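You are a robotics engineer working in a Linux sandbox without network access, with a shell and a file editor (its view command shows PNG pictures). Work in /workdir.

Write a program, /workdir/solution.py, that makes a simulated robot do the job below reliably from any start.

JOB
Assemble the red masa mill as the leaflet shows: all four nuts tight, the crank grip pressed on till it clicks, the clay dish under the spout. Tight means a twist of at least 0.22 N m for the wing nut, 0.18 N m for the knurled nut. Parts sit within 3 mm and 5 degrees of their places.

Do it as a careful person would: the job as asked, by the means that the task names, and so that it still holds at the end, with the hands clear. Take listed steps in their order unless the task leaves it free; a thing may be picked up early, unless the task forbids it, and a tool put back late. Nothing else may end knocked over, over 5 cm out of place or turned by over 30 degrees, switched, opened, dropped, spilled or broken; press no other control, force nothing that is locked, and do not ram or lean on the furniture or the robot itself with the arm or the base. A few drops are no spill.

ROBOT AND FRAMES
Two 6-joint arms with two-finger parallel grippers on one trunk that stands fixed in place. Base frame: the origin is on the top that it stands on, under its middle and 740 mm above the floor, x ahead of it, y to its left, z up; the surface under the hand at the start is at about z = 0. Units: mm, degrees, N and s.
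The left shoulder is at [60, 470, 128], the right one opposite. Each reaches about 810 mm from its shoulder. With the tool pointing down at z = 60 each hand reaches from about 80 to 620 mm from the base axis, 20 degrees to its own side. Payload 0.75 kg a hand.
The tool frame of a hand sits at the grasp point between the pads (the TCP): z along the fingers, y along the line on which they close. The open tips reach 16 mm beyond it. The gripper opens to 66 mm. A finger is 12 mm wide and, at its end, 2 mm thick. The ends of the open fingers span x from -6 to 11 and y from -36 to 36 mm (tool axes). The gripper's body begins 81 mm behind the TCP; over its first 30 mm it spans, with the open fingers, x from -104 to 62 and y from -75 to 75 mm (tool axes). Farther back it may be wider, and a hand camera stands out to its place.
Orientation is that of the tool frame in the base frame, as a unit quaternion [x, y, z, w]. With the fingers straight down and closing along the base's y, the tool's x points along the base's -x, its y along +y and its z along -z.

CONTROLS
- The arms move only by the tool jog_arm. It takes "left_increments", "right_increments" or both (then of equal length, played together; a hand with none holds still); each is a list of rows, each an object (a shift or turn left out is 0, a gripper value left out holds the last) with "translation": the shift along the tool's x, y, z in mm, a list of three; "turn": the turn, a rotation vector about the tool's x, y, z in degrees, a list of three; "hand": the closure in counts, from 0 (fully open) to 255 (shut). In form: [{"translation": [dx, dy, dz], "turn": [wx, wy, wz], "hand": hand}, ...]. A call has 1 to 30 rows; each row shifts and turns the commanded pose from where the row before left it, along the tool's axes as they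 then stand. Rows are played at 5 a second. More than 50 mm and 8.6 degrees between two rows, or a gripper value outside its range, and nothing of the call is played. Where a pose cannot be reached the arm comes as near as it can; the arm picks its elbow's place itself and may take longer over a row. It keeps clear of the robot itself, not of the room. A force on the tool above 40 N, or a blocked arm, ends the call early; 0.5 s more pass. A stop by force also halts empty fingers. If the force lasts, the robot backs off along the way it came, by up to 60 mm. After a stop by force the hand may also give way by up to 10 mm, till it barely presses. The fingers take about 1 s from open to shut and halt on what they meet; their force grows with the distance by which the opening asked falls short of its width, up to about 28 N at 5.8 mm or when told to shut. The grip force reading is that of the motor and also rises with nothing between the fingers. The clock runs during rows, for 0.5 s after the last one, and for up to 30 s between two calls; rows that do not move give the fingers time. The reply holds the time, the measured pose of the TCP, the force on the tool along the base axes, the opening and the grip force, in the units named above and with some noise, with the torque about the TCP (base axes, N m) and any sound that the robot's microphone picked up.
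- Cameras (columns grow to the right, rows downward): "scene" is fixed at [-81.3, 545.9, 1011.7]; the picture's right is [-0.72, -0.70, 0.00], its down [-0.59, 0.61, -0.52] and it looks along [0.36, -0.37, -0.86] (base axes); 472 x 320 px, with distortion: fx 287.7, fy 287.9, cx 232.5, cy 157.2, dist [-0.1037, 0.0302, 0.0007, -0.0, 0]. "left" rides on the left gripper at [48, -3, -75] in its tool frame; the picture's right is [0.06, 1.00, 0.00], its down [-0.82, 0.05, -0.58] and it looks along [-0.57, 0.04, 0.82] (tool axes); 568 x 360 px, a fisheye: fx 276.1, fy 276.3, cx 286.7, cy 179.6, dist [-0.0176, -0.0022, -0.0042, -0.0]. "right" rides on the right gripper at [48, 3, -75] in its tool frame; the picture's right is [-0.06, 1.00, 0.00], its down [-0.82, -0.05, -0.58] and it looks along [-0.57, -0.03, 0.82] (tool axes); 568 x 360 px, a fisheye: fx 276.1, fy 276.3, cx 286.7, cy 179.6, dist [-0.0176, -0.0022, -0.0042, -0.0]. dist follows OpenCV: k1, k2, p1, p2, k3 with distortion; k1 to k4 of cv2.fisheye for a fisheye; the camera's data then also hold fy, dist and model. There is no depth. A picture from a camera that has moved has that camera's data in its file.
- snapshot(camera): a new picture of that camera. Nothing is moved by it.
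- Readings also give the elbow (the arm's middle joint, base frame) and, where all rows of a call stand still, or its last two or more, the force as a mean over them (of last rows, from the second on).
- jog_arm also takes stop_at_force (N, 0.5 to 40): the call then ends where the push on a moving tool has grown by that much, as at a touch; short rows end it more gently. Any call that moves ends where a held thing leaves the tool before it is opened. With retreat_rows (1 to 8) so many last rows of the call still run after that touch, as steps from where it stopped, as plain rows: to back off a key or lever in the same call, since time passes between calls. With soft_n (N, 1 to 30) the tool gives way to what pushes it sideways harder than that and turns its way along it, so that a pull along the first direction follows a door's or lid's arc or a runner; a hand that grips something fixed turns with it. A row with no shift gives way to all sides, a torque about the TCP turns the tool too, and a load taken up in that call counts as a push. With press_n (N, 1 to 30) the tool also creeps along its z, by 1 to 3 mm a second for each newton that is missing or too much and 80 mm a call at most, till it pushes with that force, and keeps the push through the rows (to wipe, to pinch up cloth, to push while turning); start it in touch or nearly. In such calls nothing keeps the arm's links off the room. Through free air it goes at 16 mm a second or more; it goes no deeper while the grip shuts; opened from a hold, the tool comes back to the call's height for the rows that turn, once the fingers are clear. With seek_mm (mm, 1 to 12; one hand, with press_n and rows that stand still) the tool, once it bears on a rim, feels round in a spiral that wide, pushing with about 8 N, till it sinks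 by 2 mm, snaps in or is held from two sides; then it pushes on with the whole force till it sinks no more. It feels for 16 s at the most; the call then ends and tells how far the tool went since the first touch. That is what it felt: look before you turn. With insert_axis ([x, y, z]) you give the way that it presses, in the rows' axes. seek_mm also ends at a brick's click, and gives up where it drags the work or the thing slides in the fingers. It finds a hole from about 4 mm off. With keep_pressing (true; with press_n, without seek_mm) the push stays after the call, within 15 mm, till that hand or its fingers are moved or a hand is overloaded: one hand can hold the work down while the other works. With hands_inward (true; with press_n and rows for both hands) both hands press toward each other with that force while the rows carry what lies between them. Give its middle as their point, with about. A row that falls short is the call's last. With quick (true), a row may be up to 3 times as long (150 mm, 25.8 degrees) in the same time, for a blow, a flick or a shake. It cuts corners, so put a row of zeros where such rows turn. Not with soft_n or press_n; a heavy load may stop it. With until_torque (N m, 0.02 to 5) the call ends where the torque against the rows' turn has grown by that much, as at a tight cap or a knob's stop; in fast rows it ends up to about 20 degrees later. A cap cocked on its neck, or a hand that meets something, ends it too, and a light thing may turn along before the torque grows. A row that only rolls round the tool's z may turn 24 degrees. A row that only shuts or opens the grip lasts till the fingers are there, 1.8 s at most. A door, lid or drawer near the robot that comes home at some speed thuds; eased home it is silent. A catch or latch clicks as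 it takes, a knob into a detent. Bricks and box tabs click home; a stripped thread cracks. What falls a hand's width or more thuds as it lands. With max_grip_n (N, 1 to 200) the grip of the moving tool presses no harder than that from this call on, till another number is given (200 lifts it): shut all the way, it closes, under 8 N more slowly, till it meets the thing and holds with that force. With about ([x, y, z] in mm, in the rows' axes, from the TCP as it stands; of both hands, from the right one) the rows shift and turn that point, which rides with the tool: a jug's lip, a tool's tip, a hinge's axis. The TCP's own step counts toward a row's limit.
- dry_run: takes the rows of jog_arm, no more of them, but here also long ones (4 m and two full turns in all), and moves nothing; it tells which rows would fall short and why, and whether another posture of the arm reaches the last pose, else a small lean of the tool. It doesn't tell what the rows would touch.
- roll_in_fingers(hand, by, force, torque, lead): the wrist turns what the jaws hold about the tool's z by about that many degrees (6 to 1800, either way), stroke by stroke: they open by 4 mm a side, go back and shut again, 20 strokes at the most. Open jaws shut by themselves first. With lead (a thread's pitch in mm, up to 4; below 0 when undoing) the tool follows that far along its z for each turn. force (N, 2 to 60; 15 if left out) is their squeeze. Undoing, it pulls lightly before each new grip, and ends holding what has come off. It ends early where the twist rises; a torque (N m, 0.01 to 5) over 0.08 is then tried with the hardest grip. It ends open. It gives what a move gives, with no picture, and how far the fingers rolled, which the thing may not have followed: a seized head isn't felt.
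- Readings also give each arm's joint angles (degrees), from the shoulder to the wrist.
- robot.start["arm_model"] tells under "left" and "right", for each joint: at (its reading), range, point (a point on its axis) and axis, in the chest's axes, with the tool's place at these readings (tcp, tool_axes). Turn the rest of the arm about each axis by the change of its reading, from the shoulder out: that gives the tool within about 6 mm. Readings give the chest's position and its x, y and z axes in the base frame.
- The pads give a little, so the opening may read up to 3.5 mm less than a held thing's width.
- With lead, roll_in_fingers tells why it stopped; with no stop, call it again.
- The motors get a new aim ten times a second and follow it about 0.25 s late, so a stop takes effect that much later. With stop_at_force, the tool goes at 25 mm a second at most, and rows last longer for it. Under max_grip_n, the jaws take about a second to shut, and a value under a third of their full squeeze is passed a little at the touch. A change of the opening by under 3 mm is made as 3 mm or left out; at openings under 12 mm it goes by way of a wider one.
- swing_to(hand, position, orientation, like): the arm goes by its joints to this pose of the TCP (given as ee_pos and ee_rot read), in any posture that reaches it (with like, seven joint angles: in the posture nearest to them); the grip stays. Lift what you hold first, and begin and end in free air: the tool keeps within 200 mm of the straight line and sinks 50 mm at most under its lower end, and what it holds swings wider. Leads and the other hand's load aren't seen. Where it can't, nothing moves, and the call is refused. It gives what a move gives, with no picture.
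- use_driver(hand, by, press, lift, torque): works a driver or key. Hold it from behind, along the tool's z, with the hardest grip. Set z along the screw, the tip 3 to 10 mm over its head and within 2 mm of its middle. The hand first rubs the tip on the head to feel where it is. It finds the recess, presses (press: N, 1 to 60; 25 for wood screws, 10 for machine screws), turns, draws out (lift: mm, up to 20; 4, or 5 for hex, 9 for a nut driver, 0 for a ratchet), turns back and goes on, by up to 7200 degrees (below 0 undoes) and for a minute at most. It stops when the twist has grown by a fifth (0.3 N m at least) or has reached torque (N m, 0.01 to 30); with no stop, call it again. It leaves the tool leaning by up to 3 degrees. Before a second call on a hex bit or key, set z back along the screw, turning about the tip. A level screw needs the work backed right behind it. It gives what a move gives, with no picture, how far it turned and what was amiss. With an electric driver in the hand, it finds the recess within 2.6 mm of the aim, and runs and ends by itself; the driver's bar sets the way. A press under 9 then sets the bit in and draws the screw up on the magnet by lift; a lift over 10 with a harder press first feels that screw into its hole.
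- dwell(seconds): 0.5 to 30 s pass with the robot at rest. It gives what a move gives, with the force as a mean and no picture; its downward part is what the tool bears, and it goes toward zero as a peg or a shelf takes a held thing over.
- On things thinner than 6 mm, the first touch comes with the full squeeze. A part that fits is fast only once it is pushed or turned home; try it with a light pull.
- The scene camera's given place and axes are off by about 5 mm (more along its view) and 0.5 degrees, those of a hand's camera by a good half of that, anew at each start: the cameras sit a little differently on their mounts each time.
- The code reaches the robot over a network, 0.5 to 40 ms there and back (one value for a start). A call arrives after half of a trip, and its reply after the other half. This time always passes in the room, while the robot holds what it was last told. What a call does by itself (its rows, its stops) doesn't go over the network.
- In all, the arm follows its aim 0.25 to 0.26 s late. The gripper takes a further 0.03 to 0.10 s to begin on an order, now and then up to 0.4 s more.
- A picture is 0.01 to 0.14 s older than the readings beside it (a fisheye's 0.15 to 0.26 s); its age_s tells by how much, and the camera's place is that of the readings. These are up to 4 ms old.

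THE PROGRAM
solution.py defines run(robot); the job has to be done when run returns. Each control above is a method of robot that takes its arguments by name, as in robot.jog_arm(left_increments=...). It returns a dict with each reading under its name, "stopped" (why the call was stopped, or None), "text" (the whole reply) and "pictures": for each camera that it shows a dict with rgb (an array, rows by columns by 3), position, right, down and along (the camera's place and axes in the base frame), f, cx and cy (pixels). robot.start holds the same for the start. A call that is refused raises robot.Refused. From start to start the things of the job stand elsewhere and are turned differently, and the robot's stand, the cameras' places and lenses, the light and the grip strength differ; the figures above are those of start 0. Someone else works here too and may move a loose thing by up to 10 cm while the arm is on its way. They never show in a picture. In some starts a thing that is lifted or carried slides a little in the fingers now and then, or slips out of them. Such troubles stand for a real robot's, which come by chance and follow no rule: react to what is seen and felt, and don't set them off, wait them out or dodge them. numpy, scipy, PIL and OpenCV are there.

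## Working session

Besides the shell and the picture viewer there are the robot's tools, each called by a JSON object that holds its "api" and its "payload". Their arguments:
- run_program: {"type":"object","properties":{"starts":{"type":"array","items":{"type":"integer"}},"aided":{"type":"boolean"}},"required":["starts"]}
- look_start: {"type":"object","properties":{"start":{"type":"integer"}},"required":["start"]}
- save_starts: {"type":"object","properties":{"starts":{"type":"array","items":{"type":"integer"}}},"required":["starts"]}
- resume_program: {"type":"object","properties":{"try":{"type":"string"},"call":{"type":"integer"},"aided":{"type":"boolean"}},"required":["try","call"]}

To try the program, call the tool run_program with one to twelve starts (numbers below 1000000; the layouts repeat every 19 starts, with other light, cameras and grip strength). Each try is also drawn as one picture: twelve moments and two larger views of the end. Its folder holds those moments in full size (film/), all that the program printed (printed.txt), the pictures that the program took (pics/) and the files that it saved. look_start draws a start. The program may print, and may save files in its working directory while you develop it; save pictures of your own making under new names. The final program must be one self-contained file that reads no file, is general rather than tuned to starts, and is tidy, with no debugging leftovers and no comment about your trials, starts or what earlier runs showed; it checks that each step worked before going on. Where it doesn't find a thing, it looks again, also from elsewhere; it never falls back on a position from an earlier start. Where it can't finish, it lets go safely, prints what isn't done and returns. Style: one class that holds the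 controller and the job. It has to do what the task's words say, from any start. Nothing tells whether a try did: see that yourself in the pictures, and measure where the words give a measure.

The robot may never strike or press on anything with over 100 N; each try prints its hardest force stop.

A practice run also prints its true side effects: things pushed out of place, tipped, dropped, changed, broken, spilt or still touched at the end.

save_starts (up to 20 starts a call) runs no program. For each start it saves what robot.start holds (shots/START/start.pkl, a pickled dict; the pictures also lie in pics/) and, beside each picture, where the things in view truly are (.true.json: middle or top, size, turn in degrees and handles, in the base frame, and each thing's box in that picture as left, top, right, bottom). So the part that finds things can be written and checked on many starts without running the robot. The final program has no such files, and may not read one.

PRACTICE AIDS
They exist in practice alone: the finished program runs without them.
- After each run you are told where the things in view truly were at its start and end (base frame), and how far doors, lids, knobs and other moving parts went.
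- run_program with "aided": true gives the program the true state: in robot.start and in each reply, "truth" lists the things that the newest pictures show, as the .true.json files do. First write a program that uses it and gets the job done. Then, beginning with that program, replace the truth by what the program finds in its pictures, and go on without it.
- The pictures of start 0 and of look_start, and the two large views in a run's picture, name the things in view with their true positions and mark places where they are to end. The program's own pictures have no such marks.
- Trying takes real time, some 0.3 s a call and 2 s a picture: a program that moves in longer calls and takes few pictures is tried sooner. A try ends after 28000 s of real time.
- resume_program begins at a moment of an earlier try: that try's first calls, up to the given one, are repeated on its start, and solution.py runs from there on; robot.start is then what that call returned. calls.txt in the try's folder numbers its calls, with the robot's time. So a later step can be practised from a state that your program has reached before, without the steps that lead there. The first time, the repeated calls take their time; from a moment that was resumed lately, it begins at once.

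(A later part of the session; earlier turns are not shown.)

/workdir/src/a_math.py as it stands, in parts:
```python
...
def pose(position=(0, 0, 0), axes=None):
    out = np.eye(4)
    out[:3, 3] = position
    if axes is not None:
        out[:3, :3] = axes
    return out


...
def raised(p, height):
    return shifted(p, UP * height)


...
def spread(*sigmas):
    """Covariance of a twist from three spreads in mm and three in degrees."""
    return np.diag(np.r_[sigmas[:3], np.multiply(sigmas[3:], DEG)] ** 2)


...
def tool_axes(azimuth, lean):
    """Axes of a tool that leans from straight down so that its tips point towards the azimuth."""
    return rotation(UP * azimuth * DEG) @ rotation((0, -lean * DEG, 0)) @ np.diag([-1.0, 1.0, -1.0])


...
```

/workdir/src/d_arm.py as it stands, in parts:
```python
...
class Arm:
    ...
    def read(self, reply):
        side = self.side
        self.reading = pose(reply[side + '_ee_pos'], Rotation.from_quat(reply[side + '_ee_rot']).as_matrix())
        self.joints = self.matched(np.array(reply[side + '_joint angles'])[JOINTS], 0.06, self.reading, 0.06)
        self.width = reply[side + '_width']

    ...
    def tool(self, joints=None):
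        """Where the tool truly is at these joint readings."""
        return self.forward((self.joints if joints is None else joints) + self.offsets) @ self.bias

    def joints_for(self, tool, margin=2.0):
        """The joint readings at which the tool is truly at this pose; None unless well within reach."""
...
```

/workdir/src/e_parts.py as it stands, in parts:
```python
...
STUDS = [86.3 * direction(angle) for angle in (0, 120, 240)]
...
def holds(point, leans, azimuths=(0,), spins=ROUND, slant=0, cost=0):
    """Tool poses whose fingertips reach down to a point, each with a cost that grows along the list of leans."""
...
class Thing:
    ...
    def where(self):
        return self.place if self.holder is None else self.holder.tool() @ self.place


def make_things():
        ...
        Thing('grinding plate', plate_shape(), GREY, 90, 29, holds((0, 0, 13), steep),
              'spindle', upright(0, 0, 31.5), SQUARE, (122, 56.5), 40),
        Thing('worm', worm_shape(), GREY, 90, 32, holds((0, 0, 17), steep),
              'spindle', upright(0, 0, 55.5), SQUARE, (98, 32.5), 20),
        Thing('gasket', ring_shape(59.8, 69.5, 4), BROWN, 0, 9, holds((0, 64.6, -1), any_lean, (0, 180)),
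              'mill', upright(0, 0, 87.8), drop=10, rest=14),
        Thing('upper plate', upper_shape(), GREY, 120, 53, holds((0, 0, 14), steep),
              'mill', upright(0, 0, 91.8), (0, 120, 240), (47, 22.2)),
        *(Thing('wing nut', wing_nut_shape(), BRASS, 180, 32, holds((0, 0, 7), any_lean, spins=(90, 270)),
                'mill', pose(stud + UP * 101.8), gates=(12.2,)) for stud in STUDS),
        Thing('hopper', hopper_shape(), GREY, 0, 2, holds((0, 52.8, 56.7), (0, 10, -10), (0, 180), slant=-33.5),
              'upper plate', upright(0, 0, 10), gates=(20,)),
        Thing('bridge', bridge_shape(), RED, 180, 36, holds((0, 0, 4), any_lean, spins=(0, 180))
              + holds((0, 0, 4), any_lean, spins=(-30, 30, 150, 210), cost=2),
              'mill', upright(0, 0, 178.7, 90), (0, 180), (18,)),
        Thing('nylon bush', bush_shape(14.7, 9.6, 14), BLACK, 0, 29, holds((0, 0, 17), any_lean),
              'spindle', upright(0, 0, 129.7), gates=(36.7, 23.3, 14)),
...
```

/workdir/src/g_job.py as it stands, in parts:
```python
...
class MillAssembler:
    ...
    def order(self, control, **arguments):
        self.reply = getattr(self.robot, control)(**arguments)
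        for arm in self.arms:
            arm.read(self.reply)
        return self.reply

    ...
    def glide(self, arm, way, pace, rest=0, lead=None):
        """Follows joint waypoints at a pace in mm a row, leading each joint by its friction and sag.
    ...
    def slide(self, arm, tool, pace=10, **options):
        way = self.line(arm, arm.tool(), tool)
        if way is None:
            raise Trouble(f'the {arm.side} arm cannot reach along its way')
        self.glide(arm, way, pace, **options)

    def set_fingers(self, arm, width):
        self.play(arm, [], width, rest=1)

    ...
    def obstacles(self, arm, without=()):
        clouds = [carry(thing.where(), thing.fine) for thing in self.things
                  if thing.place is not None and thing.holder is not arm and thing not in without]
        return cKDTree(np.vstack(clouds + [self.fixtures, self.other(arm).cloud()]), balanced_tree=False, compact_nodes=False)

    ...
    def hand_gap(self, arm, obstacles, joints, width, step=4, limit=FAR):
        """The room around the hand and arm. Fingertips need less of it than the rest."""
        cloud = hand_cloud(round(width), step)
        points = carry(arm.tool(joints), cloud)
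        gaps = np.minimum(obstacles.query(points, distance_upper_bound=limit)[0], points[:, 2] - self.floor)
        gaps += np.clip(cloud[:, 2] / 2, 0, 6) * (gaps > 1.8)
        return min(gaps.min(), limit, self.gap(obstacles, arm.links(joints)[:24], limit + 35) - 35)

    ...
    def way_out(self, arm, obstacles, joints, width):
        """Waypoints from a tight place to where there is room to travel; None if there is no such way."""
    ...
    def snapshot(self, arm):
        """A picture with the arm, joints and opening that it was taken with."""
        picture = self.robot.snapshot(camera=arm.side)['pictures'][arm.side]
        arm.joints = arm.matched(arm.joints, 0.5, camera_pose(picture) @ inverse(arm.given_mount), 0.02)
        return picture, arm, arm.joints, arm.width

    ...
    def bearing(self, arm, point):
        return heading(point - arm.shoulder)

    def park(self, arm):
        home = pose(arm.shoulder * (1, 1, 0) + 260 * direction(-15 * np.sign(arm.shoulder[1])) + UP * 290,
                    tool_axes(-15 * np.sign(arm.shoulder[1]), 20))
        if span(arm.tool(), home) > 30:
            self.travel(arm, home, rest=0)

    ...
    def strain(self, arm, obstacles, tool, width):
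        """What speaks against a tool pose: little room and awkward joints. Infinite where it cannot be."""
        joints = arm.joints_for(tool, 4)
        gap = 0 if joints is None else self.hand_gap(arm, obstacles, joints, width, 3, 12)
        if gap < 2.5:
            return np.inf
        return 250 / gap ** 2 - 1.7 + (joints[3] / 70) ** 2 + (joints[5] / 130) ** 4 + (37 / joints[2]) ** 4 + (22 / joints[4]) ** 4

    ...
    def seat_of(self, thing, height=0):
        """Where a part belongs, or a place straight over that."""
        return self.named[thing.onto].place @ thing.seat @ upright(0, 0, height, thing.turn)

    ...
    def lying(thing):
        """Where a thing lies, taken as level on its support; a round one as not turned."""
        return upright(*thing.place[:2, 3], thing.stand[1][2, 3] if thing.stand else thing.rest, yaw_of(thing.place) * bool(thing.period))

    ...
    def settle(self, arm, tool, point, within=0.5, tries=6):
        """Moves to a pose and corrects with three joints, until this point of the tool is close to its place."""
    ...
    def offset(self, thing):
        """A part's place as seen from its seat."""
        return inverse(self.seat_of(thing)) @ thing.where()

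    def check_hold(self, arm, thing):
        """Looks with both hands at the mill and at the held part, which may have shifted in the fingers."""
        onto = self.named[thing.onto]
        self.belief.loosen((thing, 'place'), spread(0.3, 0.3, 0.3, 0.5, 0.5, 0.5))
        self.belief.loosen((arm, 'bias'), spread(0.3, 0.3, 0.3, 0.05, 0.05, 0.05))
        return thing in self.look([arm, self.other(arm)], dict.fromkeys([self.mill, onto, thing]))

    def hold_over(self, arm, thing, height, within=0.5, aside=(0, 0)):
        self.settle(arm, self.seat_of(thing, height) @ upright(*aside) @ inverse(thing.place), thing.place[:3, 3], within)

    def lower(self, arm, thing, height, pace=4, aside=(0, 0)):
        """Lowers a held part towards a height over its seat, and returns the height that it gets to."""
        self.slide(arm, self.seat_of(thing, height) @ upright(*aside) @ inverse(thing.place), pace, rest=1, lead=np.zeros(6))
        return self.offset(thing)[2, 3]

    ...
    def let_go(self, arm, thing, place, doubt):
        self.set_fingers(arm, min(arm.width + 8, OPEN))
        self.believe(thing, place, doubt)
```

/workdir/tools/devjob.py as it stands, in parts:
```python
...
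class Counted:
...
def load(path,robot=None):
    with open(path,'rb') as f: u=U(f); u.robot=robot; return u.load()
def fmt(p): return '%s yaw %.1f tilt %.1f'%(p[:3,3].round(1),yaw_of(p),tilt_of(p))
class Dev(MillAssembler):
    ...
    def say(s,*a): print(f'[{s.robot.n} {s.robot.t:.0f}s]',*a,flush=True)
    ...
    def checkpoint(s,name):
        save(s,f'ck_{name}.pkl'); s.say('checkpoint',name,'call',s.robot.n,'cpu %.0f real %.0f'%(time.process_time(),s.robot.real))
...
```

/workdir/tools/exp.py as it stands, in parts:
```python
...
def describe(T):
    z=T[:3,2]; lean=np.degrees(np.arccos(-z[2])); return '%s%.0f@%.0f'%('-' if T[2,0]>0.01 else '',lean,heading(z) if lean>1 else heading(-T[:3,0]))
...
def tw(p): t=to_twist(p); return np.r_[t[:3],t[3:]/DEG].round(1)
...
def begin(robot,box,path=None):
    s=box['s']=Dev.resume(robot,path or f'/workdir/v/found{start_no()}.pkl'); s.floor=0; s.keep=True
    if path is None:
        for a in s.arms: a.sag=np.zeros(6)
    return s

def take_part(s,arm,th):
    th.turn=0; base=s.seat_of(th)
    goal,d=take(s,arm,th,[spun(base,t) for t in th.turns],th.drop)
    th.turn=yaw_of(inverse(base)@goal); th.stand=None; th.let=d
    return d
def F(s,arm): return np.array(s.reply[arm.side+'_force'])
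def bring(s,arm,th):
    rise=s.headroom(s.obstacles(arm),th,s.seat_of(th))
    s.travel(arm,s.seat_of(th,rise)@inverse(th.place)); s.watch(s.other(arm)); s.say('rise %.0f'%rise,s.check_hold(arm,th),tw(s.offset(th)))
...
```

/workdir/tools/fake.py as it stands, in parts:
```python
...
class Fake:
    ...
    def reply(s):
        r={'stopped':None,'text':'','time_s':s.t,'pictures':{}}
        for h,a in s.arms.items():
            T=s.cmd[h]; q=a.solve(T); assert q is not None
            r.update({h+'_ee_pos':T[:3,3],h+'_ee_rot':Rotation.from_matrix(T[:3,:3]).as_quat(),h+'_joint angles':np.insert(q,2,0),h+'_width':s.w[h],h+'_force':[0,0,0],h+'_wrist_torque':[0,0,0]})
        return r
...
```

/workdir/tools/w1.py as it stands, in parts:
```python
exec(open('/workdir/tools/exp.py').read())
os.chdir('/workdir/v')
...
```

```bash
cd /workdir; python - <<'EOF'
import re
p='src/e_parts.py'; t=open(p).read()
t=t.replace("BRASS, 180, 32, holds((0, 0, 7), any_lean, spins=(90, 270)),","BRASS, 180, 13, holds((0, 0, 1.5), any_lean, (0, 180), (0,)),")
open(p,'w').write(t)
p='tools/exp.py'; t=open(p).read()
t+='''
def tr(s,name,cam='right',high=True):
    r=s.robot.snapshot(camera=cam)
    return [(t['centre'],t['yaw'],t['tilt'],t['foot_top_z']) for t in r['truth'] if t['name']==name and (not high or t['centre'][2]>50)]
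def TQ(s,arm): return np.array(s.reply[arm.side+'_wrist_torque'])
'''
open(p,'w').write(t)
EOF
cat > solution.py <<'EOF'
exec(open('/workdir/tools/exp.py').read(),globals())
@guard
def run(robot,box):
    s=begin(robot,box,'/workdir/runs/025_start4/ck_upper.pkl')
    L,R=s.arms; arm=L
    nuts=[t for t in s.things if t.name=='wing nut']
    th=min(nuts,key=lambda t:np.linalg.norm(t.place[:2,3]-(187,-24))); th.seat=pose(STUDS[1]+UP*103.8)
    s.park(R); d=take_part(s,arm,th); bring(s,arm,th)
    s.hold_over(arm,th,18,1); s.check_hold(arm,th); s.hold_over(arm,th,16,.4)
    s.checkpoint('nutover'); s.say(tr(s,'wing nut'),tw(s.offset(th)),L.joints,fmt(th.where()))
    s.lower(arm,th,3); s.say(tr(s,'wing nut'),L.joints)
EOF
```

```text
(no output)
```

{"api": "resume_program", "payload": {"try": "025_start4", "call": 302, "aided": true}}

```text
start 4: the program ran to its end; ended at 471 s after 1 calls; force stops 0; side effects: none; picture: runs/027_start4/film.png
truly, at the start (base frame, mm): bronze bush middle [342.0, -54.0, 11.0], turned -79.0 degrees; mill spindle middle [166.0, -300.0, 98.0], turned -64.0 degrees; masa wiper middle [247.0, 170.0, 9.0], turned -13.0 degrees; grinding plate middle [284.0, 328.0, 12.0], turned -93.0 degrees; corn hopper middle [456.0, 579.0, 35.0], turned -81.0 degrees; feed worm middle [304.0, -121.0, 17.0], turned -96.0 degrees; ring gasket middle [243.0, 505.0, 16.0], turned -89.0 degrees; upper plate middle [452.0, 352.0, 15.0], turned -90.0 degrees; bearing bridge middle [616.0, -201.0, 7.0], turned -98.0 degrees; nylon bush middle [363.0, -104.0, 12.0], turned -92.0 degrees; mill crank middle [490.0, -90.0, 15.0], turned -96.0 degrees; crank washer middle [144.0, -256.0, 39.0], turned -64.0 degrees; clay dish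 middle [340.0, -288.0, 19.0], turned -94.0 degrees; wing nut middle [187.0, -24.0, 10.0], turned -51.0 degrees; wing nut middle [130.0, -29.0, 10.0], turned -34.0 degrees; wing nut middle [226.0, -111.0, 10.0], turned -18.0 degrees
truly, at the end (base frame, mm): mill spindle middle [395.0, 90.0, 140.0], turned 120.0 degrees; grinding plate middle [395.0, 90.0, 93.0], turned -147.0 degrees; corn hopper middle [456.0, 579.0, 35.0], turned -81.0 degrees; feed worm middle [395.0, 90.0, 122.0], turned -61.0 degrees; upper plate middle [389.0, 79.0, 109.0], turned 150.0 degrees; bearing bridge middle [616.0, -201.0, 7.0], turned -98.0 degrees; nylon bush middle [363.0, -104.0, 12.0], turned -92.0 degrees; mill crank middle [490.0, -90.0, 15.0], turned -96.0 degrees; crank washer middle [144.0, -254.0, 39.0], turned -64.0 degrees; clay dish middle [340.0, -288.0, 19.0], turned -94.0 degrees; wing nut middle [187.0, -24.0, 10.0], turned -51.0 degrees; wing nut middle [130.0, -29.0, 10.0], turned -34.0 degrees; wing nut middle [226.0, -111.0, 10.0], turned -18.0 degrees; knurled nut middle [226.0, 73.0, 9.0], turned -86.0 degrees; crank grip middle [302.0, 1.0, 21.0], turned -106.0 degrees; spindle block middle [156.0, -279.0, 19.0], turned -64.0 degrees
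Traceback (most recent call last):
  File "solution.py", line 8, in run
    s.park(R); d=take_part(s,arm,th); bring(s,arm,th)
                 ~~~~~~~~~^^^^^^^^^^
  File "<string>", line 35, in take_part
  File "<string>", line 19, in take
ValueError: matmul: Input operand 1 does not have enough dimensions (has 0, gufunc core with signature (n?,k),(k,m?)->(n?,m?) requires 1)
```

```bash
cd /workdir; cat > tools/w1.py <<'EOF'
exec(open('/workdir/tools/exp.py').read())
os.chdir('/workdir/v')
s=load('/workdir/runs/027_start4/fail.pkl',Counted(type('R',(),dict(start={},Refused=None))))
L,R=s.arms
nuts=[t for t in s.things if t.name=='wing nut']
for th in nuts:
  ob=s.obstacles(L,[th]); st=s.lying(th); print(fmt(th.place))
  for r,g in th.grips:
    j=L.joints_for(st@g,0)
    print(r,describe(st@g),j, s.strain(L,ob,st@g,25), j is not None and s.hand_gap(L,ob,j,25), j is not None and s.way_out(L,ob,j,25) is not None)
EOF
python tools/w1.py
```

```text
[ 226.4 -109.1   -1.2] yaw 160.7 tilt 0.0
0.0 0@161 None inf False False
0.0 0@-19 None inf False False
0.5 10@161 None inf False False
0.5 10@-19 [75.72 56.67 37.92 -4.83 79.29 58.43] inf 1.5105792783490202 True
1.0 -10@-19 None inf False False
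1.0 -10@161 None inf False False
1.5 20@161 None inf False False
1.5 20@-19 None inf False False
2.0 -20@-19 None inf False False
2.0 -20@161 None inf False False
2.5 30@161 None inf False False
2.5 30@-19 None inf False False
3.0 40@161 None inf False False
3.0 40@-19 None inf False False
3.5 45@161 None inf False False
3.5 45@-19 None inf False False
[185.1 -23.9   0.1] yaw 129.6 tilt 0.0
0.0 0@130 [  74.91   36.97   74.78    4.07   67.46 -154.71] inf 1.5000833323346363 True
0.0 0@-50 [74.64 37.8  73.26  3.72 68.02 25.15] inf 1.5002375811188564 True
0.5 10@130 [  73.23   44.22   61.76    8.11   82.43 -157.17] inf 1.5092265882347426 True
0.5 10@-50 None inf False False
1.0 -10@-50 None inf False False
1.0 -10@130 [72.99 45.28 59.93  7.73 83.06 22.69] inf 1.4936818512528092 True
1.5 20@130 [  71.78   53.75   45.23   11.63   98.77 -157.74] inf 1.5182471887380196 True
1.5 20@-50 None inf False False
2.0 -20@-50 None inf False False
2.0 -20@130 [71.57 55.25 42.65 11.26 99.72 22.14] inf 1.4874668241467646 True
2.5 30@130 None inf False False
2.5 30@-50 None inf False False
3.0 40@130 None inf False False
3.0 40@-50 None inf False False
3.5 45@130 None inf False False
3.5 45@-50 None inf False False
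[128.8 -30.    0.2] yaw 145.7 tilt 0.0
0.0 0@146 None inf False False
0.0 0@-34 None inf False False
0.5 10@146 None inf False False
0.5 10@-34 None inf False False
1.0 -10@-34 None inf False False
1.0 -10@146 None inf False False
1.5 20@146 [  75.76   48.1    56.11   17.43   89.97 -139.26] inf 1.5122637976871793 True
1.5 20@-34 None inf False False
2.0 -20@-34 None inf False False
2.0 -20@146 [75.42 49.03 54.66 16.99 90.51 40.53] inf 1.4816538447353746 True
2.5 30@146 [  73.51   56.58   42.58   23.49  103.01 -139.1 ] inf 1.5170694410723158 True
2.5 30@-34 None inf False False
3.0 40@146 None inf False False
3.0 40@-34 None inf False False
3.5 45@146 None inf False False
3.5 45@-34 None inf False False
```

```bash
cd /workdir; python - <<'EOF'
p='src/e_parts.py'; t=open(p).read()
t=t.replace("BRASS, 180, 13, holds((0, 0, 1.5), any_lean, (0, 180), (0,)),","""BRASS, 180, 13,
                [grip for spin in (0, 15, -15, 30, -30, 45, -45)
                 for grip in holds((0, 0, 3), any_lean, (0, 180), (spin,), cost=(spin / 25) ** 2)],""")
open(p,'w').write(t)
EOF
python tools/w1.py | grep -v "inf "
```

```text
[ 226.4 -109.1   -1.2] yaw 160.7 tilt 0.0
[185.1 -23.9   0.1] yaw 129.6 tilt 0.0
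[128.8 -30.    0.2] yaw 145.7 tilt 0.0
```

{"api": "resume_program", "payload": {"try": "025_start4", "call": 302, "aided": true}}

```text
start 4: the program ran to its end; ended at 509 s after 29 calls; force stops 0; side effects: mill wing nut0 is still touched; picture: runs/028_start4/film.png
truly, at the start (base frame, mm): bronze bush middle [342.0, -54.0, 11.0], turned -79.0 degrees; mill spindle middle [166.0, -300.0, 98.0], turned -64.0 degrees; masa wiper middle [247.0, 170.0, 9.0], turned -13.0 degrees; grinding plate middle [284.0, 328.0, 12.0], turned -93.0 degrees; corn hopper middle [456.0, 579.0, 35.0], turned -81.0 degrees; feed worm middle [304.0, -121.0, 17.0], turned -96.0 degrees; ring gasket middle [243.0, 505.0, 16.0], turned -89.0 degrees; upper plate middle [452.0, 352.0, 15.0], turned -90.0 degrees; bearing bridge middle [616.0, -201.0, 7.0], turned -98.0 degrees; nylon bush middle [363.0, -104.0, 12.0], turned -92.0 degrees; mill crank middle [490.0, -90.0, 15.0], turned -96.0 degrees; crank washer middle [144.0, -256.0, 39.0], turned -64.0 degrees; clay dish middle [340.0, -288.0, 19.0], turned -94.0 degrees; wing nut middle [187.0, -24.0, 10.0], turned -51.0 degrees; wing nut middle [130.0, -29.0, 10.0], turned -34.0 degrees; wing nut middle [226.0, -111.0, 10.0], turned -18.0 degrees
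truly, at the end (base frame, mm): mill spindle middle [395.0, 90.0, 140.0], turned 120.0 degrees; corn hopper middle [456.0, 579.0, 35.0], turned -81.0 degrees; feed worm middle [395.0, 90.0, 122.0], turned -61.0 degrees; upper plate middle [389.0, 79.0, 109.0], turned 150.0 degrees; bearing bridge middle [616.0, -201.0, 7.0], turned -98.0 degrees; nylon bush middle [363.0, -104.0, 12.0], turned -92.0 degrees; mill crank middle [490.0, -90.0, 15.0], turned -96.0 degrees; crank washer middle [144.0, -254.0, 39.0], turned -64.0 degrees; clay dish middle [340.0, -288.0, 19.0], turned -94.0 degrees; wing nut middle [351.0, 165.0, 119.0], turned -134.0 degrees; wing nut middle [130.0, -29.0, 10.0], turned -34.0 degrees; wing nut middle [226.0, -111.0, 10.0], turned -18.0 degrees; knurled nut middle [226.0, 73.0, 9.0], turned -86.0 degrees; crank grip middle [302.0, 1.0, 21.0], turned -106.0 degrees; leaflet middle [644.0, 350.0, 133.0], turned -90.0 degrees; spindle block middle [156.0, -279.0, 19.0], turned -64.0 degrees
[1 471s] wing nut left cost 4.9 -10@160 -> -10@75 drop 0.0
[5 482s]  seen [ 2.3 -1.7 -0.1  0.   0.  -0.7]
[12 491s]  held w 12.6 [0.3 0.4 0.5 0.4 0.5 5. ]
[16 499s] rise 26 True [-0.2 -0.2 28.7  0.2 -0.3  0.5]
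[26 508s] checkpoint nutover call 26 cpu 3 real 66
[27 508s] [([352.0, 164.0, 131.0], -134.0, 1, [121.0, 141.0])] [-0.  -0.4 16.1 -0.1 -0.  -0. ] [ 50.08  16.69  85.01  -5.12  82.48 -57.66] [350.7 167.9 119.9] yaw 45.3 tilt 0.1
[28 509s]   lower 3 [-0.  -0.4 16.1 -0.1 -0.  -0. ] -> [ 0.9  0.8  4.7  0.  -0.4 -0.1] [-3.1  4.7  1.8]
[29 509s] [([351.0, 165.0, 119.0], -134.0, 0, [110.0, 129.0])] [ 50.14  17.1   86.69  -5.48  80.65 -57.31]
```

```bash
cd /workdir; cat > solution.py <<'EOF'
exec(open('/workdir/tools/exp.py').read(),globals())
@guard
def run(robot,box):
    s=begin(robot,box,'/workdir/runs/028_start4/ck_nutover.pkl')
    L,R=s.arms; arm=L; th=arm.load; th.seat=pose(STUDS[1]+UP*103.8)
    def st(t): s.say(t,tr(s,'wing nut'),'h %.1f'%s.offset(th)[2,3] if th.holder else '',F(s,L),TQ(s,L),'w',L.width,'lag',(L.aim-L.joints)[5].round(1))
    s.lower(arm,th,8); st('8')
    s.lower(arm,th,4); st('4')
    s.lower(arm,th,0); st('0')
    h=s.offset(th)[2,3]-1
    for i in range(4):
        th.turn-=45; s.lower(arm,th,h,14); st('turn')
    s.checkpoint('turned')
    s.slide(arm,raised(arm.tool(),4),4,rest=1,lead=np.zeros(6)); st('pull')
    s.slide(arm,raised(arm.tool(),4),4,rest=1,lead=np.zeros(6)); st('pull')
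EOF
```

```text
(no output)
```

{"api": "resume_program", "payload": {"try": "028_start4", "call": 328, "aided": true}}

```text
start 4: the program ran to its end; ended at 520 s after 10 calls; force stops 0; side effects: mill wing nut0 is still touched; picture: runs/029_start4/film.png
truly, at the start (base frame, mm): bronze bush middle [342.0, -54.0, 11.0], turned -79.0 degrees; mill spindle middle [166.0, -300.0, 98.0], turned -64.0 degrees; masa wiper middle [247.0, 170.0, 9.0], turned -13.0 degrees; grinding plate middle [284.0, 328.0, 12.0], turned -93.0 degrees; corn hopper middle [456.0, 579.0, 35.0], turned -81.0 degrees; feed worm middle [304.0, -121.0, 17.0], turned -96.0 degrees; ring gasket middle [243.0, 505.0, 16.0], turned -89.0 degrees; upper plate middle [452.0, 352.0, 15.0], turned -90.0 degrees; bearing bridge middle [616.0, -201.0, 7.0], turned -98.0 degrees; nylon bush middle [363.0, -104.0, 12.0], turned -92.0 degrees; mill crank middle [490.0, -90.0, 15.0], turned -96.0 degrees; crank washer middle [144.0, -256.0, 39.0], turned -64.0 degrees; clay dish middle [340.0, -288.0, 19.0], turned -94.0 degrees; wing nut middle [187.0, -24.0, 10.0], turned -51.0 degrees; wing nut middle [130.0, -29.0, 10.0], turned -34.0 degrees; wing nut middle [226.0, -111.0, 10.0], turned -18.0 degrees
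truly, at the end (base frame, mm): mill spindle middle [395.0, 89.0, 140.0], turned 122.0 degrees; grinding plate middle [395.0, 89.0, 93.0], turned -148.0 degrees; corn hopper middle [456.0, 579.0, 35.0], turned -81.0 degrees; feed worm middle [395.0, 89.0, 122.0], turned -58.0 degrees; upper plate middle [388.0, 79.0, 109.0], turned 150.0 degrees; bearing bridge middle [616.0, -201.0, 7.0], turned -98.0 degrees; nylon bush middle [363.0, -104.0, 12.0], turned -92.0 degrees; mill crank middle [490.0, -90.0, 15.0], turned -96.0 degrees; crank washer middle [144.0, -254.0, 39.0], turned -64.0 degrees; clay dish middle [340.0, -288.0, 19.0], turned -94.0 degrees; wing nut middle [351.0, 165.0, 119.0], turned 138.0 degrees; wing nut middle [130.0, -29.0, 10.0], turned -34.0 degrees; wing nut middle [226.0, -111.0, 10.0], turned -18.0 degrees; knurled nut middle [226.0, 73.0, 9.0], turned -86.0 degrees; crank grip middle [302.0, 1.0, 21.0], turned -106.0 degrees; leaflet middle [644.0, 350.0, 133.0], turned -90.0 degrees
[1 509s]   lower 8 [-0.1 -0.4 16.1 -0.1 -0.1 -0.1] -> [ 0.1  0.3  8.8  0.1 -0.1  0.4] [0.1 0.4 3.4]
[2 509s] 8 [([351.0, 164.0, 124.0], -134.0, 0, [114.0, 133.0])] h 8.8 [0.1 0.4 3.4] [0.17 0.11 0.  ] w 12.6 lag -0.1
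[3 510s]   lower 4 [ 0.1  0.3  8.8  0.1 -0.1  0.4] -> [ 0.9  1.3  4.7  0.3 -0.   0. ] [ 1.4 -0.1  2.5]
[4 510s] 4 [([351.0, 165.0, 119.0], -134.0, 0, [110.0, 129.0])] h 4.7 [ 1.4 -0.1  2.5] [0.08 0.1  0.02] w 12.6 lag 0.1
[5 512s]   lower 0 [ 0.9  1.3  4.7  0.3 -0.   0. ] -> [ 0.9  1.2  4.5  0.1 -0.5 -0. ] [-0.3  1.3 14.7]
[6 512s] 0 [([351.0, 165.0, 119.0], -134.0, 0, [110.0, 129.0])] h 4.5 [-0.3  1.3 14.7] [ 0.22  0.22 -0.01] w 12.6 lag 0.2
[7 515s]   lower 3.5 [-0.2  1.5  4.5  0.3 -0.4 45. ] -> [ 0.2  1.4  4.8  0.1 -0.3  0.1] [ 3.  -3.4  1.2]
[8 515s] turn [([351.0, 165.0, 119.0], -178.0, 0, [110.0, 129.0])] h 4.8 [ 3.  -3.4  1.2] [0.12 0.07 0.05] w 12.2 lag -0.2
[9 520s]   lower 3.5 [-0.9  1.1  4.8  0.2 -0.2 45.1] -> [-0.4  0.9  4.6  0.1 -0.1  0.1] [ 2.9 -1.5  1.4]
[10 520s] turn [([351.0, 165.0, 119.0], 138.0, 0, [110.0, 129.0])] h 4.6 [ 2.9 -1.5  1.4] [ 0.11 -0.01  0.06] w 12.2 lag -0.2
Traceback (most recent call last):
  File "<string>", line 63, in lower
  File "/workdir/src/g_job.py", line 625, in lower
    self.slide(arm, self.seat_of(thing, height) @ upright(*aside) @ inverse(thing.place), pace, rest=1, lead=np.zeros(6))
    ~~~~~~~~~~^^^^^^^^^^^^^^^^^^^^^^^^^^^^^^^^^^^^^^^^^^^^^^^^^^^^^^^^^^^^^^^^^^^^^^^^^^^^^^^^^^^^^^^^^^^^^^^^^^^^^^^^^^^
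  File "/workdir/src/g_job.py", line 109, in slide
    raise Trouble(f'the {arm.side} arm cannot reach along its way')
<run_path>.Trouble: the left arm cannot reach along its way
```

```bash
cd /workdir; cat > solution.py <<'EOF'
exec(open('/workdir/tools/exp.py').read(),globals())
@guard
def run(robot,box):
    s=begin(robot,box,'/workdir/runs/028_start4/ck_nutover.pkl')
    L,R=s.arms; arm=L; th=arm.load; th.seat=pose(STUDS[1]+UP*103.8)
    def st(t,pic=True): s.say(t,[x[1:] for x in tr(s,'wing nut')] if pic else '',F(s,L),TQ(s,L),'w',L.width,'q6 %.1f'%L.joints[5],'lag',(L.aim-L.joints)[5].round(1))
    s.lower(arm,th,3); s.let_go(arm,th,s.seat_of(th,6),spread(.5,.5,1,.3,.3,2)); st('let go')
    s.set_fingers(arm,44)
    p=s.seat_of(th,7)[:3,3]
    T=pose(p,tool_axes(s.bearing(L,p),0))@pose((0,0,-16))
    s.slide(arm,raised(arm.tool(),10),8); 
    q=L.joints_for(raised(T,10)); q[5]=0; s.glide(arm,[q],25); s.settle(arm,T,np.array([0,0,10.]))
    st('there'); ob=s.obstacles(L,[th]); print([round(s.hand_gap(L,ob,np.r_[L.joints[:5],a],44)) for a in range(-170,171,20)])
    def rows(angle,step,width=None):
        n=int(np.ceil(abs(angle)/step)); out=[{'turn':[0,0,-angle/n]} for _ in range(n)]; L.aim=L.aim+np.r_[0,0,0,0,0,angle]; return out
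    def hand(w): return [{'hand':int(round(255*(1-w/66)))}]
    def go(r,**k):
        rep=s.order('jog_arm',left_increments=r,**k)
        if rep['stopped']: s.say('STOP',rep['stopped'])
        return rep
    go(rows(40,24)); st('back')
    s.checkpoint('drive')
    for i in range(6):
        go(hand(19)+rows(-205,24)); st('fwd')
        go(hand(44)+rows(205,24))
    s.checkpoint('half')
EOF
```

```text
(no output)
```

{"api": "resume_program", "payload": {"try": "028_start4", "call": 328, "aided": true}}

```text
start 4: the program ran to its end; ended at 556 s after 34 calls; force stops 12, the hardest at 60 N; side effects: none; picture: runs/030_start4/film.png
truly, at the start (base frame, mm): bronze bush middle [342.0, -54.0, 11.0], turned -79.0 degrees; mill spindle middle [166.0, -300.0, 98.0], turned -64.0 degrees; masa wiper middle [247.0, 170.0, 9.0], turned -13.0 degrees; grinding plate middle [284.0, 328.0, 12.0], turned -93.0 degrees; corn hopper middle [456.0, 579.0, 35.0], turned -81.0 degrees; feed worm middle [304.0, -121.0, 17.0], turned -96.0 degrees; ring gasket middle [243.0, 505.0, 16.0], turned -89.0 degrees; upper plate middle [452.0, 352.0, 15.0], turned -90.0 degrees; bearing bridge middle [616.0, -201.0, 7.0], turned -98.0 degrees; nylon bush middle [363.0, -104.0, 12.0], turned -92.0 degrees; mill crank middle [490.0, -90.0, 15.0], turned -96.0 degrees; crank washer middle [144.0, -256.0, 39.0], turned -64.0 degrees; clay dish middle [340.0, -288.0, 19.0], turned -94.0 degrees; wing nut middle [187.0, -24.0, 10.0], turned -51.0 degrees; wing nut middle [130.0, -29.0, 10.0], turned -34.0 degrees; wing nut middle [226.0, -111.0, 10.0], turned -18.0 degrees
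truly, at the end (base frame, mm): mill spindle middle [395.0, 90.0, 140.0], turned 120.0 degrees; corn hopper middle [456.0, 579.0, 35.0], turned -81.0 degrees; feed worm middle [395.0, 90.0, 122.0], turned -61.0 degrees; upper plate middle [390.0, 79.0, 109.0], turned 150.0 degrees; bearing bridge middle [616.0, -201.0, 7.0], turned -98.0 degrees; nylon bush middle [363.0, -104.0, 12.0], turned -92.0 degrees; mill crank middle [490.0, -90.0, 15.0], turned -96.0 degrees; crank washer middle [144.0, -254.0, 39.0], turned -64.0 degrees; clay dish middle [340.0, -288.0, 19.0], turned -94.0 degrees; wing nut middle [351.0, 165.0, 119.0], turned 39.0 degrees; wing nut middle [130.0, -29.0, 10.0], turned -34.0 degrees; wing nut middle [226.0, -111.0, 10.0], turned -18.0 degrees; knurled nut middle [226.0, 73.0, 9.0], turned -86.0 degrees; crank grip middle [302.0, 1.0, 21.0], turned -106.0 degrees; leaflet middle [644.0, 350.0, 133.0], turned -90.0 degrees; spindle block middle [156.0, -279.0, 19.0], turned -64.0 degrees
] STOP stopped in row 10 (left hand): the force on the tool passed its limit at 60 N (the readings are from after the stop); the commanded pose is now the measured one
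[20 531s] STOP stopped in row 10 (left hand): the force on the tool passed its limit at 47 N (the readings are from after the stop); the commanded pose is now the measured one
[21 531s] fwd [(178.0, 0, [110.0, 129.0])] [ 0.4  0.9 -0.3] [ 0.11  0.09 -0.03] w 18.5 q6 7.7 lag -172.6
[22 534s] STOP stopped in row 10 (left hand): the force on the tool passed its limit at 40 N (the readings are from after the stop); the commanded pose is now the measured one
[23 537s] STOP stopped in row 9 (left hand): the force on the tool passed its limit at 40 N (the readings are from after the stop); the commanded pose is now the measured one
[24 537s] fwd [(-170.0, 0, [110.0, 129.0])] [-0.8  0.8 -0.3] [ 0.07  0.15 -0.03] w 18.5 q6 11.6 lag -176.5
[25 540s] STOP stopped in row 10 (left hand): the force on the tool passed its limit at 46 N (the readings are from after the stop); the commanded pose is now the measured one
[26 542s] STOP stopped in row 10 (left hand): the force on the tool passed its limit at 40 N (the readings are from after the stop); the commanded pose is now the measured one
[27 542s] fwd [(148.0, 0, [110.0, 129.0])] [-0.4  1.1 -0.5] [ 0.   -0.04  0.02] w 18.5 q6 14.6 lag -179.5
[28 545s] STOP stopped in row 9 (left hand): the force on the tool passed its limit at 40 N (the readings are from after the stop); the commanded pose is now the measured one
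[29 548s] STOP stopped in row 10 (left hand): the force on the tool passed its limit at 46 N (the readings are from after the stop); the commanded pose is now the measured one
[30 548s] fwd [(4.0, 0, [109.0, 128.0])] [-0.8  0.4  0.1] [ 0.07  0.07 -0.01] w 18.5 q6 10.2 lag -175.1
[31 550s] STOP stopped in row 10 (left hand): the force on the tool passed its limit at 44 N (the readings are from after the stop); the commanded pose is now the measured one
[32 553s] STOP stopped in row 10 (left hand): the force on the tool passed its limit at 48 N (the readings are from after the stop); the commanded pose is now the measured one
[33 553s] fwd [(7.0, 0, [109.0, 128.0])] [ 0.1  1.6 -0.2] [ 0.1   0.05 -0.06] w 18.5 q6 9.9 lag -174.8
[34 556s] STOP stopped in row 10 (left hand): the force on the tool passed its limit at 54 N (the readings are from after the stop); the commanded pose is now the measured one
[34 556s] checkpoint half call 34 cpu 1 real 111
```

```bash
cd /workdir; cut -c1-170 runs/030_start4/printed.txt | head -24; tail -5 runs/030_start4/calls.txt | cut -c1-600
```

```text
[1 509s]   lower 3 [-0.1 -0.4 16.1 -0.1 -0.1 -0.1] -> [ 0.9  1.1  4.4  0.1 -0.3  0.2] [-1.1  2.   7.7]
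[3 510s] let go [(-134.0, 0, [110.0, 129.0])] [-0.1  0.6  1.3] [ 0.12  0.07 -0.02] w 20.6 q6 -57.1 lag 0.1
[14 522s] there [(-134.0, 0, [110.0, 129.0])] [ 1.  -0.2  7.9] [-0.59 -0.31  0.03] w 44.4 q6 0.2 lag -0.1
[0, 0, 11, 6, 4, 11, 4, 1, 1, 1, 1, 13, 5, 4, 15, 7, 1, 1]
[16 523s] back [(-152.0, 0, [110.0, 129.0])] [ 0.5 -1.1  0.5] [-0.09 -0.09  0.01] w 44.4 q6 39.1 lag 1.0
[16 523s] checkpoint drive call 16 cpu 1 real 41
[17 525s] STOP stopped in row 5 (left hand): the force on the tool passed its limit at 55 N (the readings are from after the stop); the commanded pose is now the measured
[18 525s] fwd [(167.0, 0, [110.0, 129.0])] [0.6 0.1 0.6] [ 0.1   0.04 -0.02] w 18.5 q6 7.1 lag -172.0
[19 528s] STOP stopped in row 10 (left hand): the force on the tool passed its limit at 60 N (the readings are from after the stop); the commanded pose is now the measure
[20 531s] STOP stopped in row 10 (left hand): the force on the tool passed its limit at 47 N (the readings are from after the stop); the commanded pose is now the measure
[21 531s] fwd [(178.0, 0, [110.0, 129.0])] [ 0.4  0.9 -0.3] [ 0.11  0.09 -0.03] w 18.5 q6 7.7 lag -172.6
[22 534s] STOP stopped in row 10 (left hand): the force on the tool passed its limit at 40 N (the readings are from after the stop); the commanded pose is now the measure
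[23 537s] STOP stopped in row 9 (left hand): the force on the tool passed its limit at 40 N (the readings are from after the stop); the commanded pose is now the measured
[24 537s] fwd [(-170.0, 0, [110.0, 129.0])] [-0.8  0.8 -0.3] [ 0.07  0.15 -0.03] w 18.5 q6 11.6 lag -176.5
[25 540s] STOP stopped in row 10 (left hand): the force on the tool passed its limit at 46 N (the readings are from after the stop); the commanded pose is now the measure
[26 542s] STOP stopped in row 10 (left hand): the force on the tool passed its limit at 40 N (the readings are from after the stop); the commanded pose is now the measure
[27 542s] fwd [(148.0, 0, [110.0, 129.0])] [-0.4  1.1 -0.5] [ 0.   -0.04  0.02] w 18.5 q6 14.6 lag -179.5
[28 545s] STOP stopped in row 9 (left hand): the force on the tool passed its limit at 40 N (the readings are from after the stop); the commanded pose is now the measured
[29 548s] STOP stopped in row 10 (left hand): the force on the tool passed its limit at 46 N (the readings are from after the stop); the commanded pose is now the measure
[30 548s] fwd [(4.0, 0, [109.0, 128.0])] [-0.8  0.4  0.1] [ 0.07  0.07 -0.01] w 18.5 q6 10.2 lag -175.1
[31 550s] STOP stopped in row 10 (left hand): the force on the tool passed its limit at 44 N (the readings are from after the stop); the commanded pose is now the measure
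[32 553s] STOP stopped in row 10 (left hand): the force on the tool passed its limit at 48 N (the readings are from after the stop); the commanded pose is now the measure
[33 553s] fwd [(7.0, 0, [109.0, 128.0])] [ 0.1  1.6 -0.2] [ 0.1   0.05 -0.06] w 18.5 q6 9.9 lag -174.8
[34 556s] STOP stopped in row 10 (left hand): the force on the tool passed its limit at 54 N (the readings are from after the stop); the commanded pose is now the measure
358 547.7 s snapshot
359 550.5 s jog_arm
360 553.4 s jog_arm
361 553.4 s snapshot
362 556.2 s jog_arm
```

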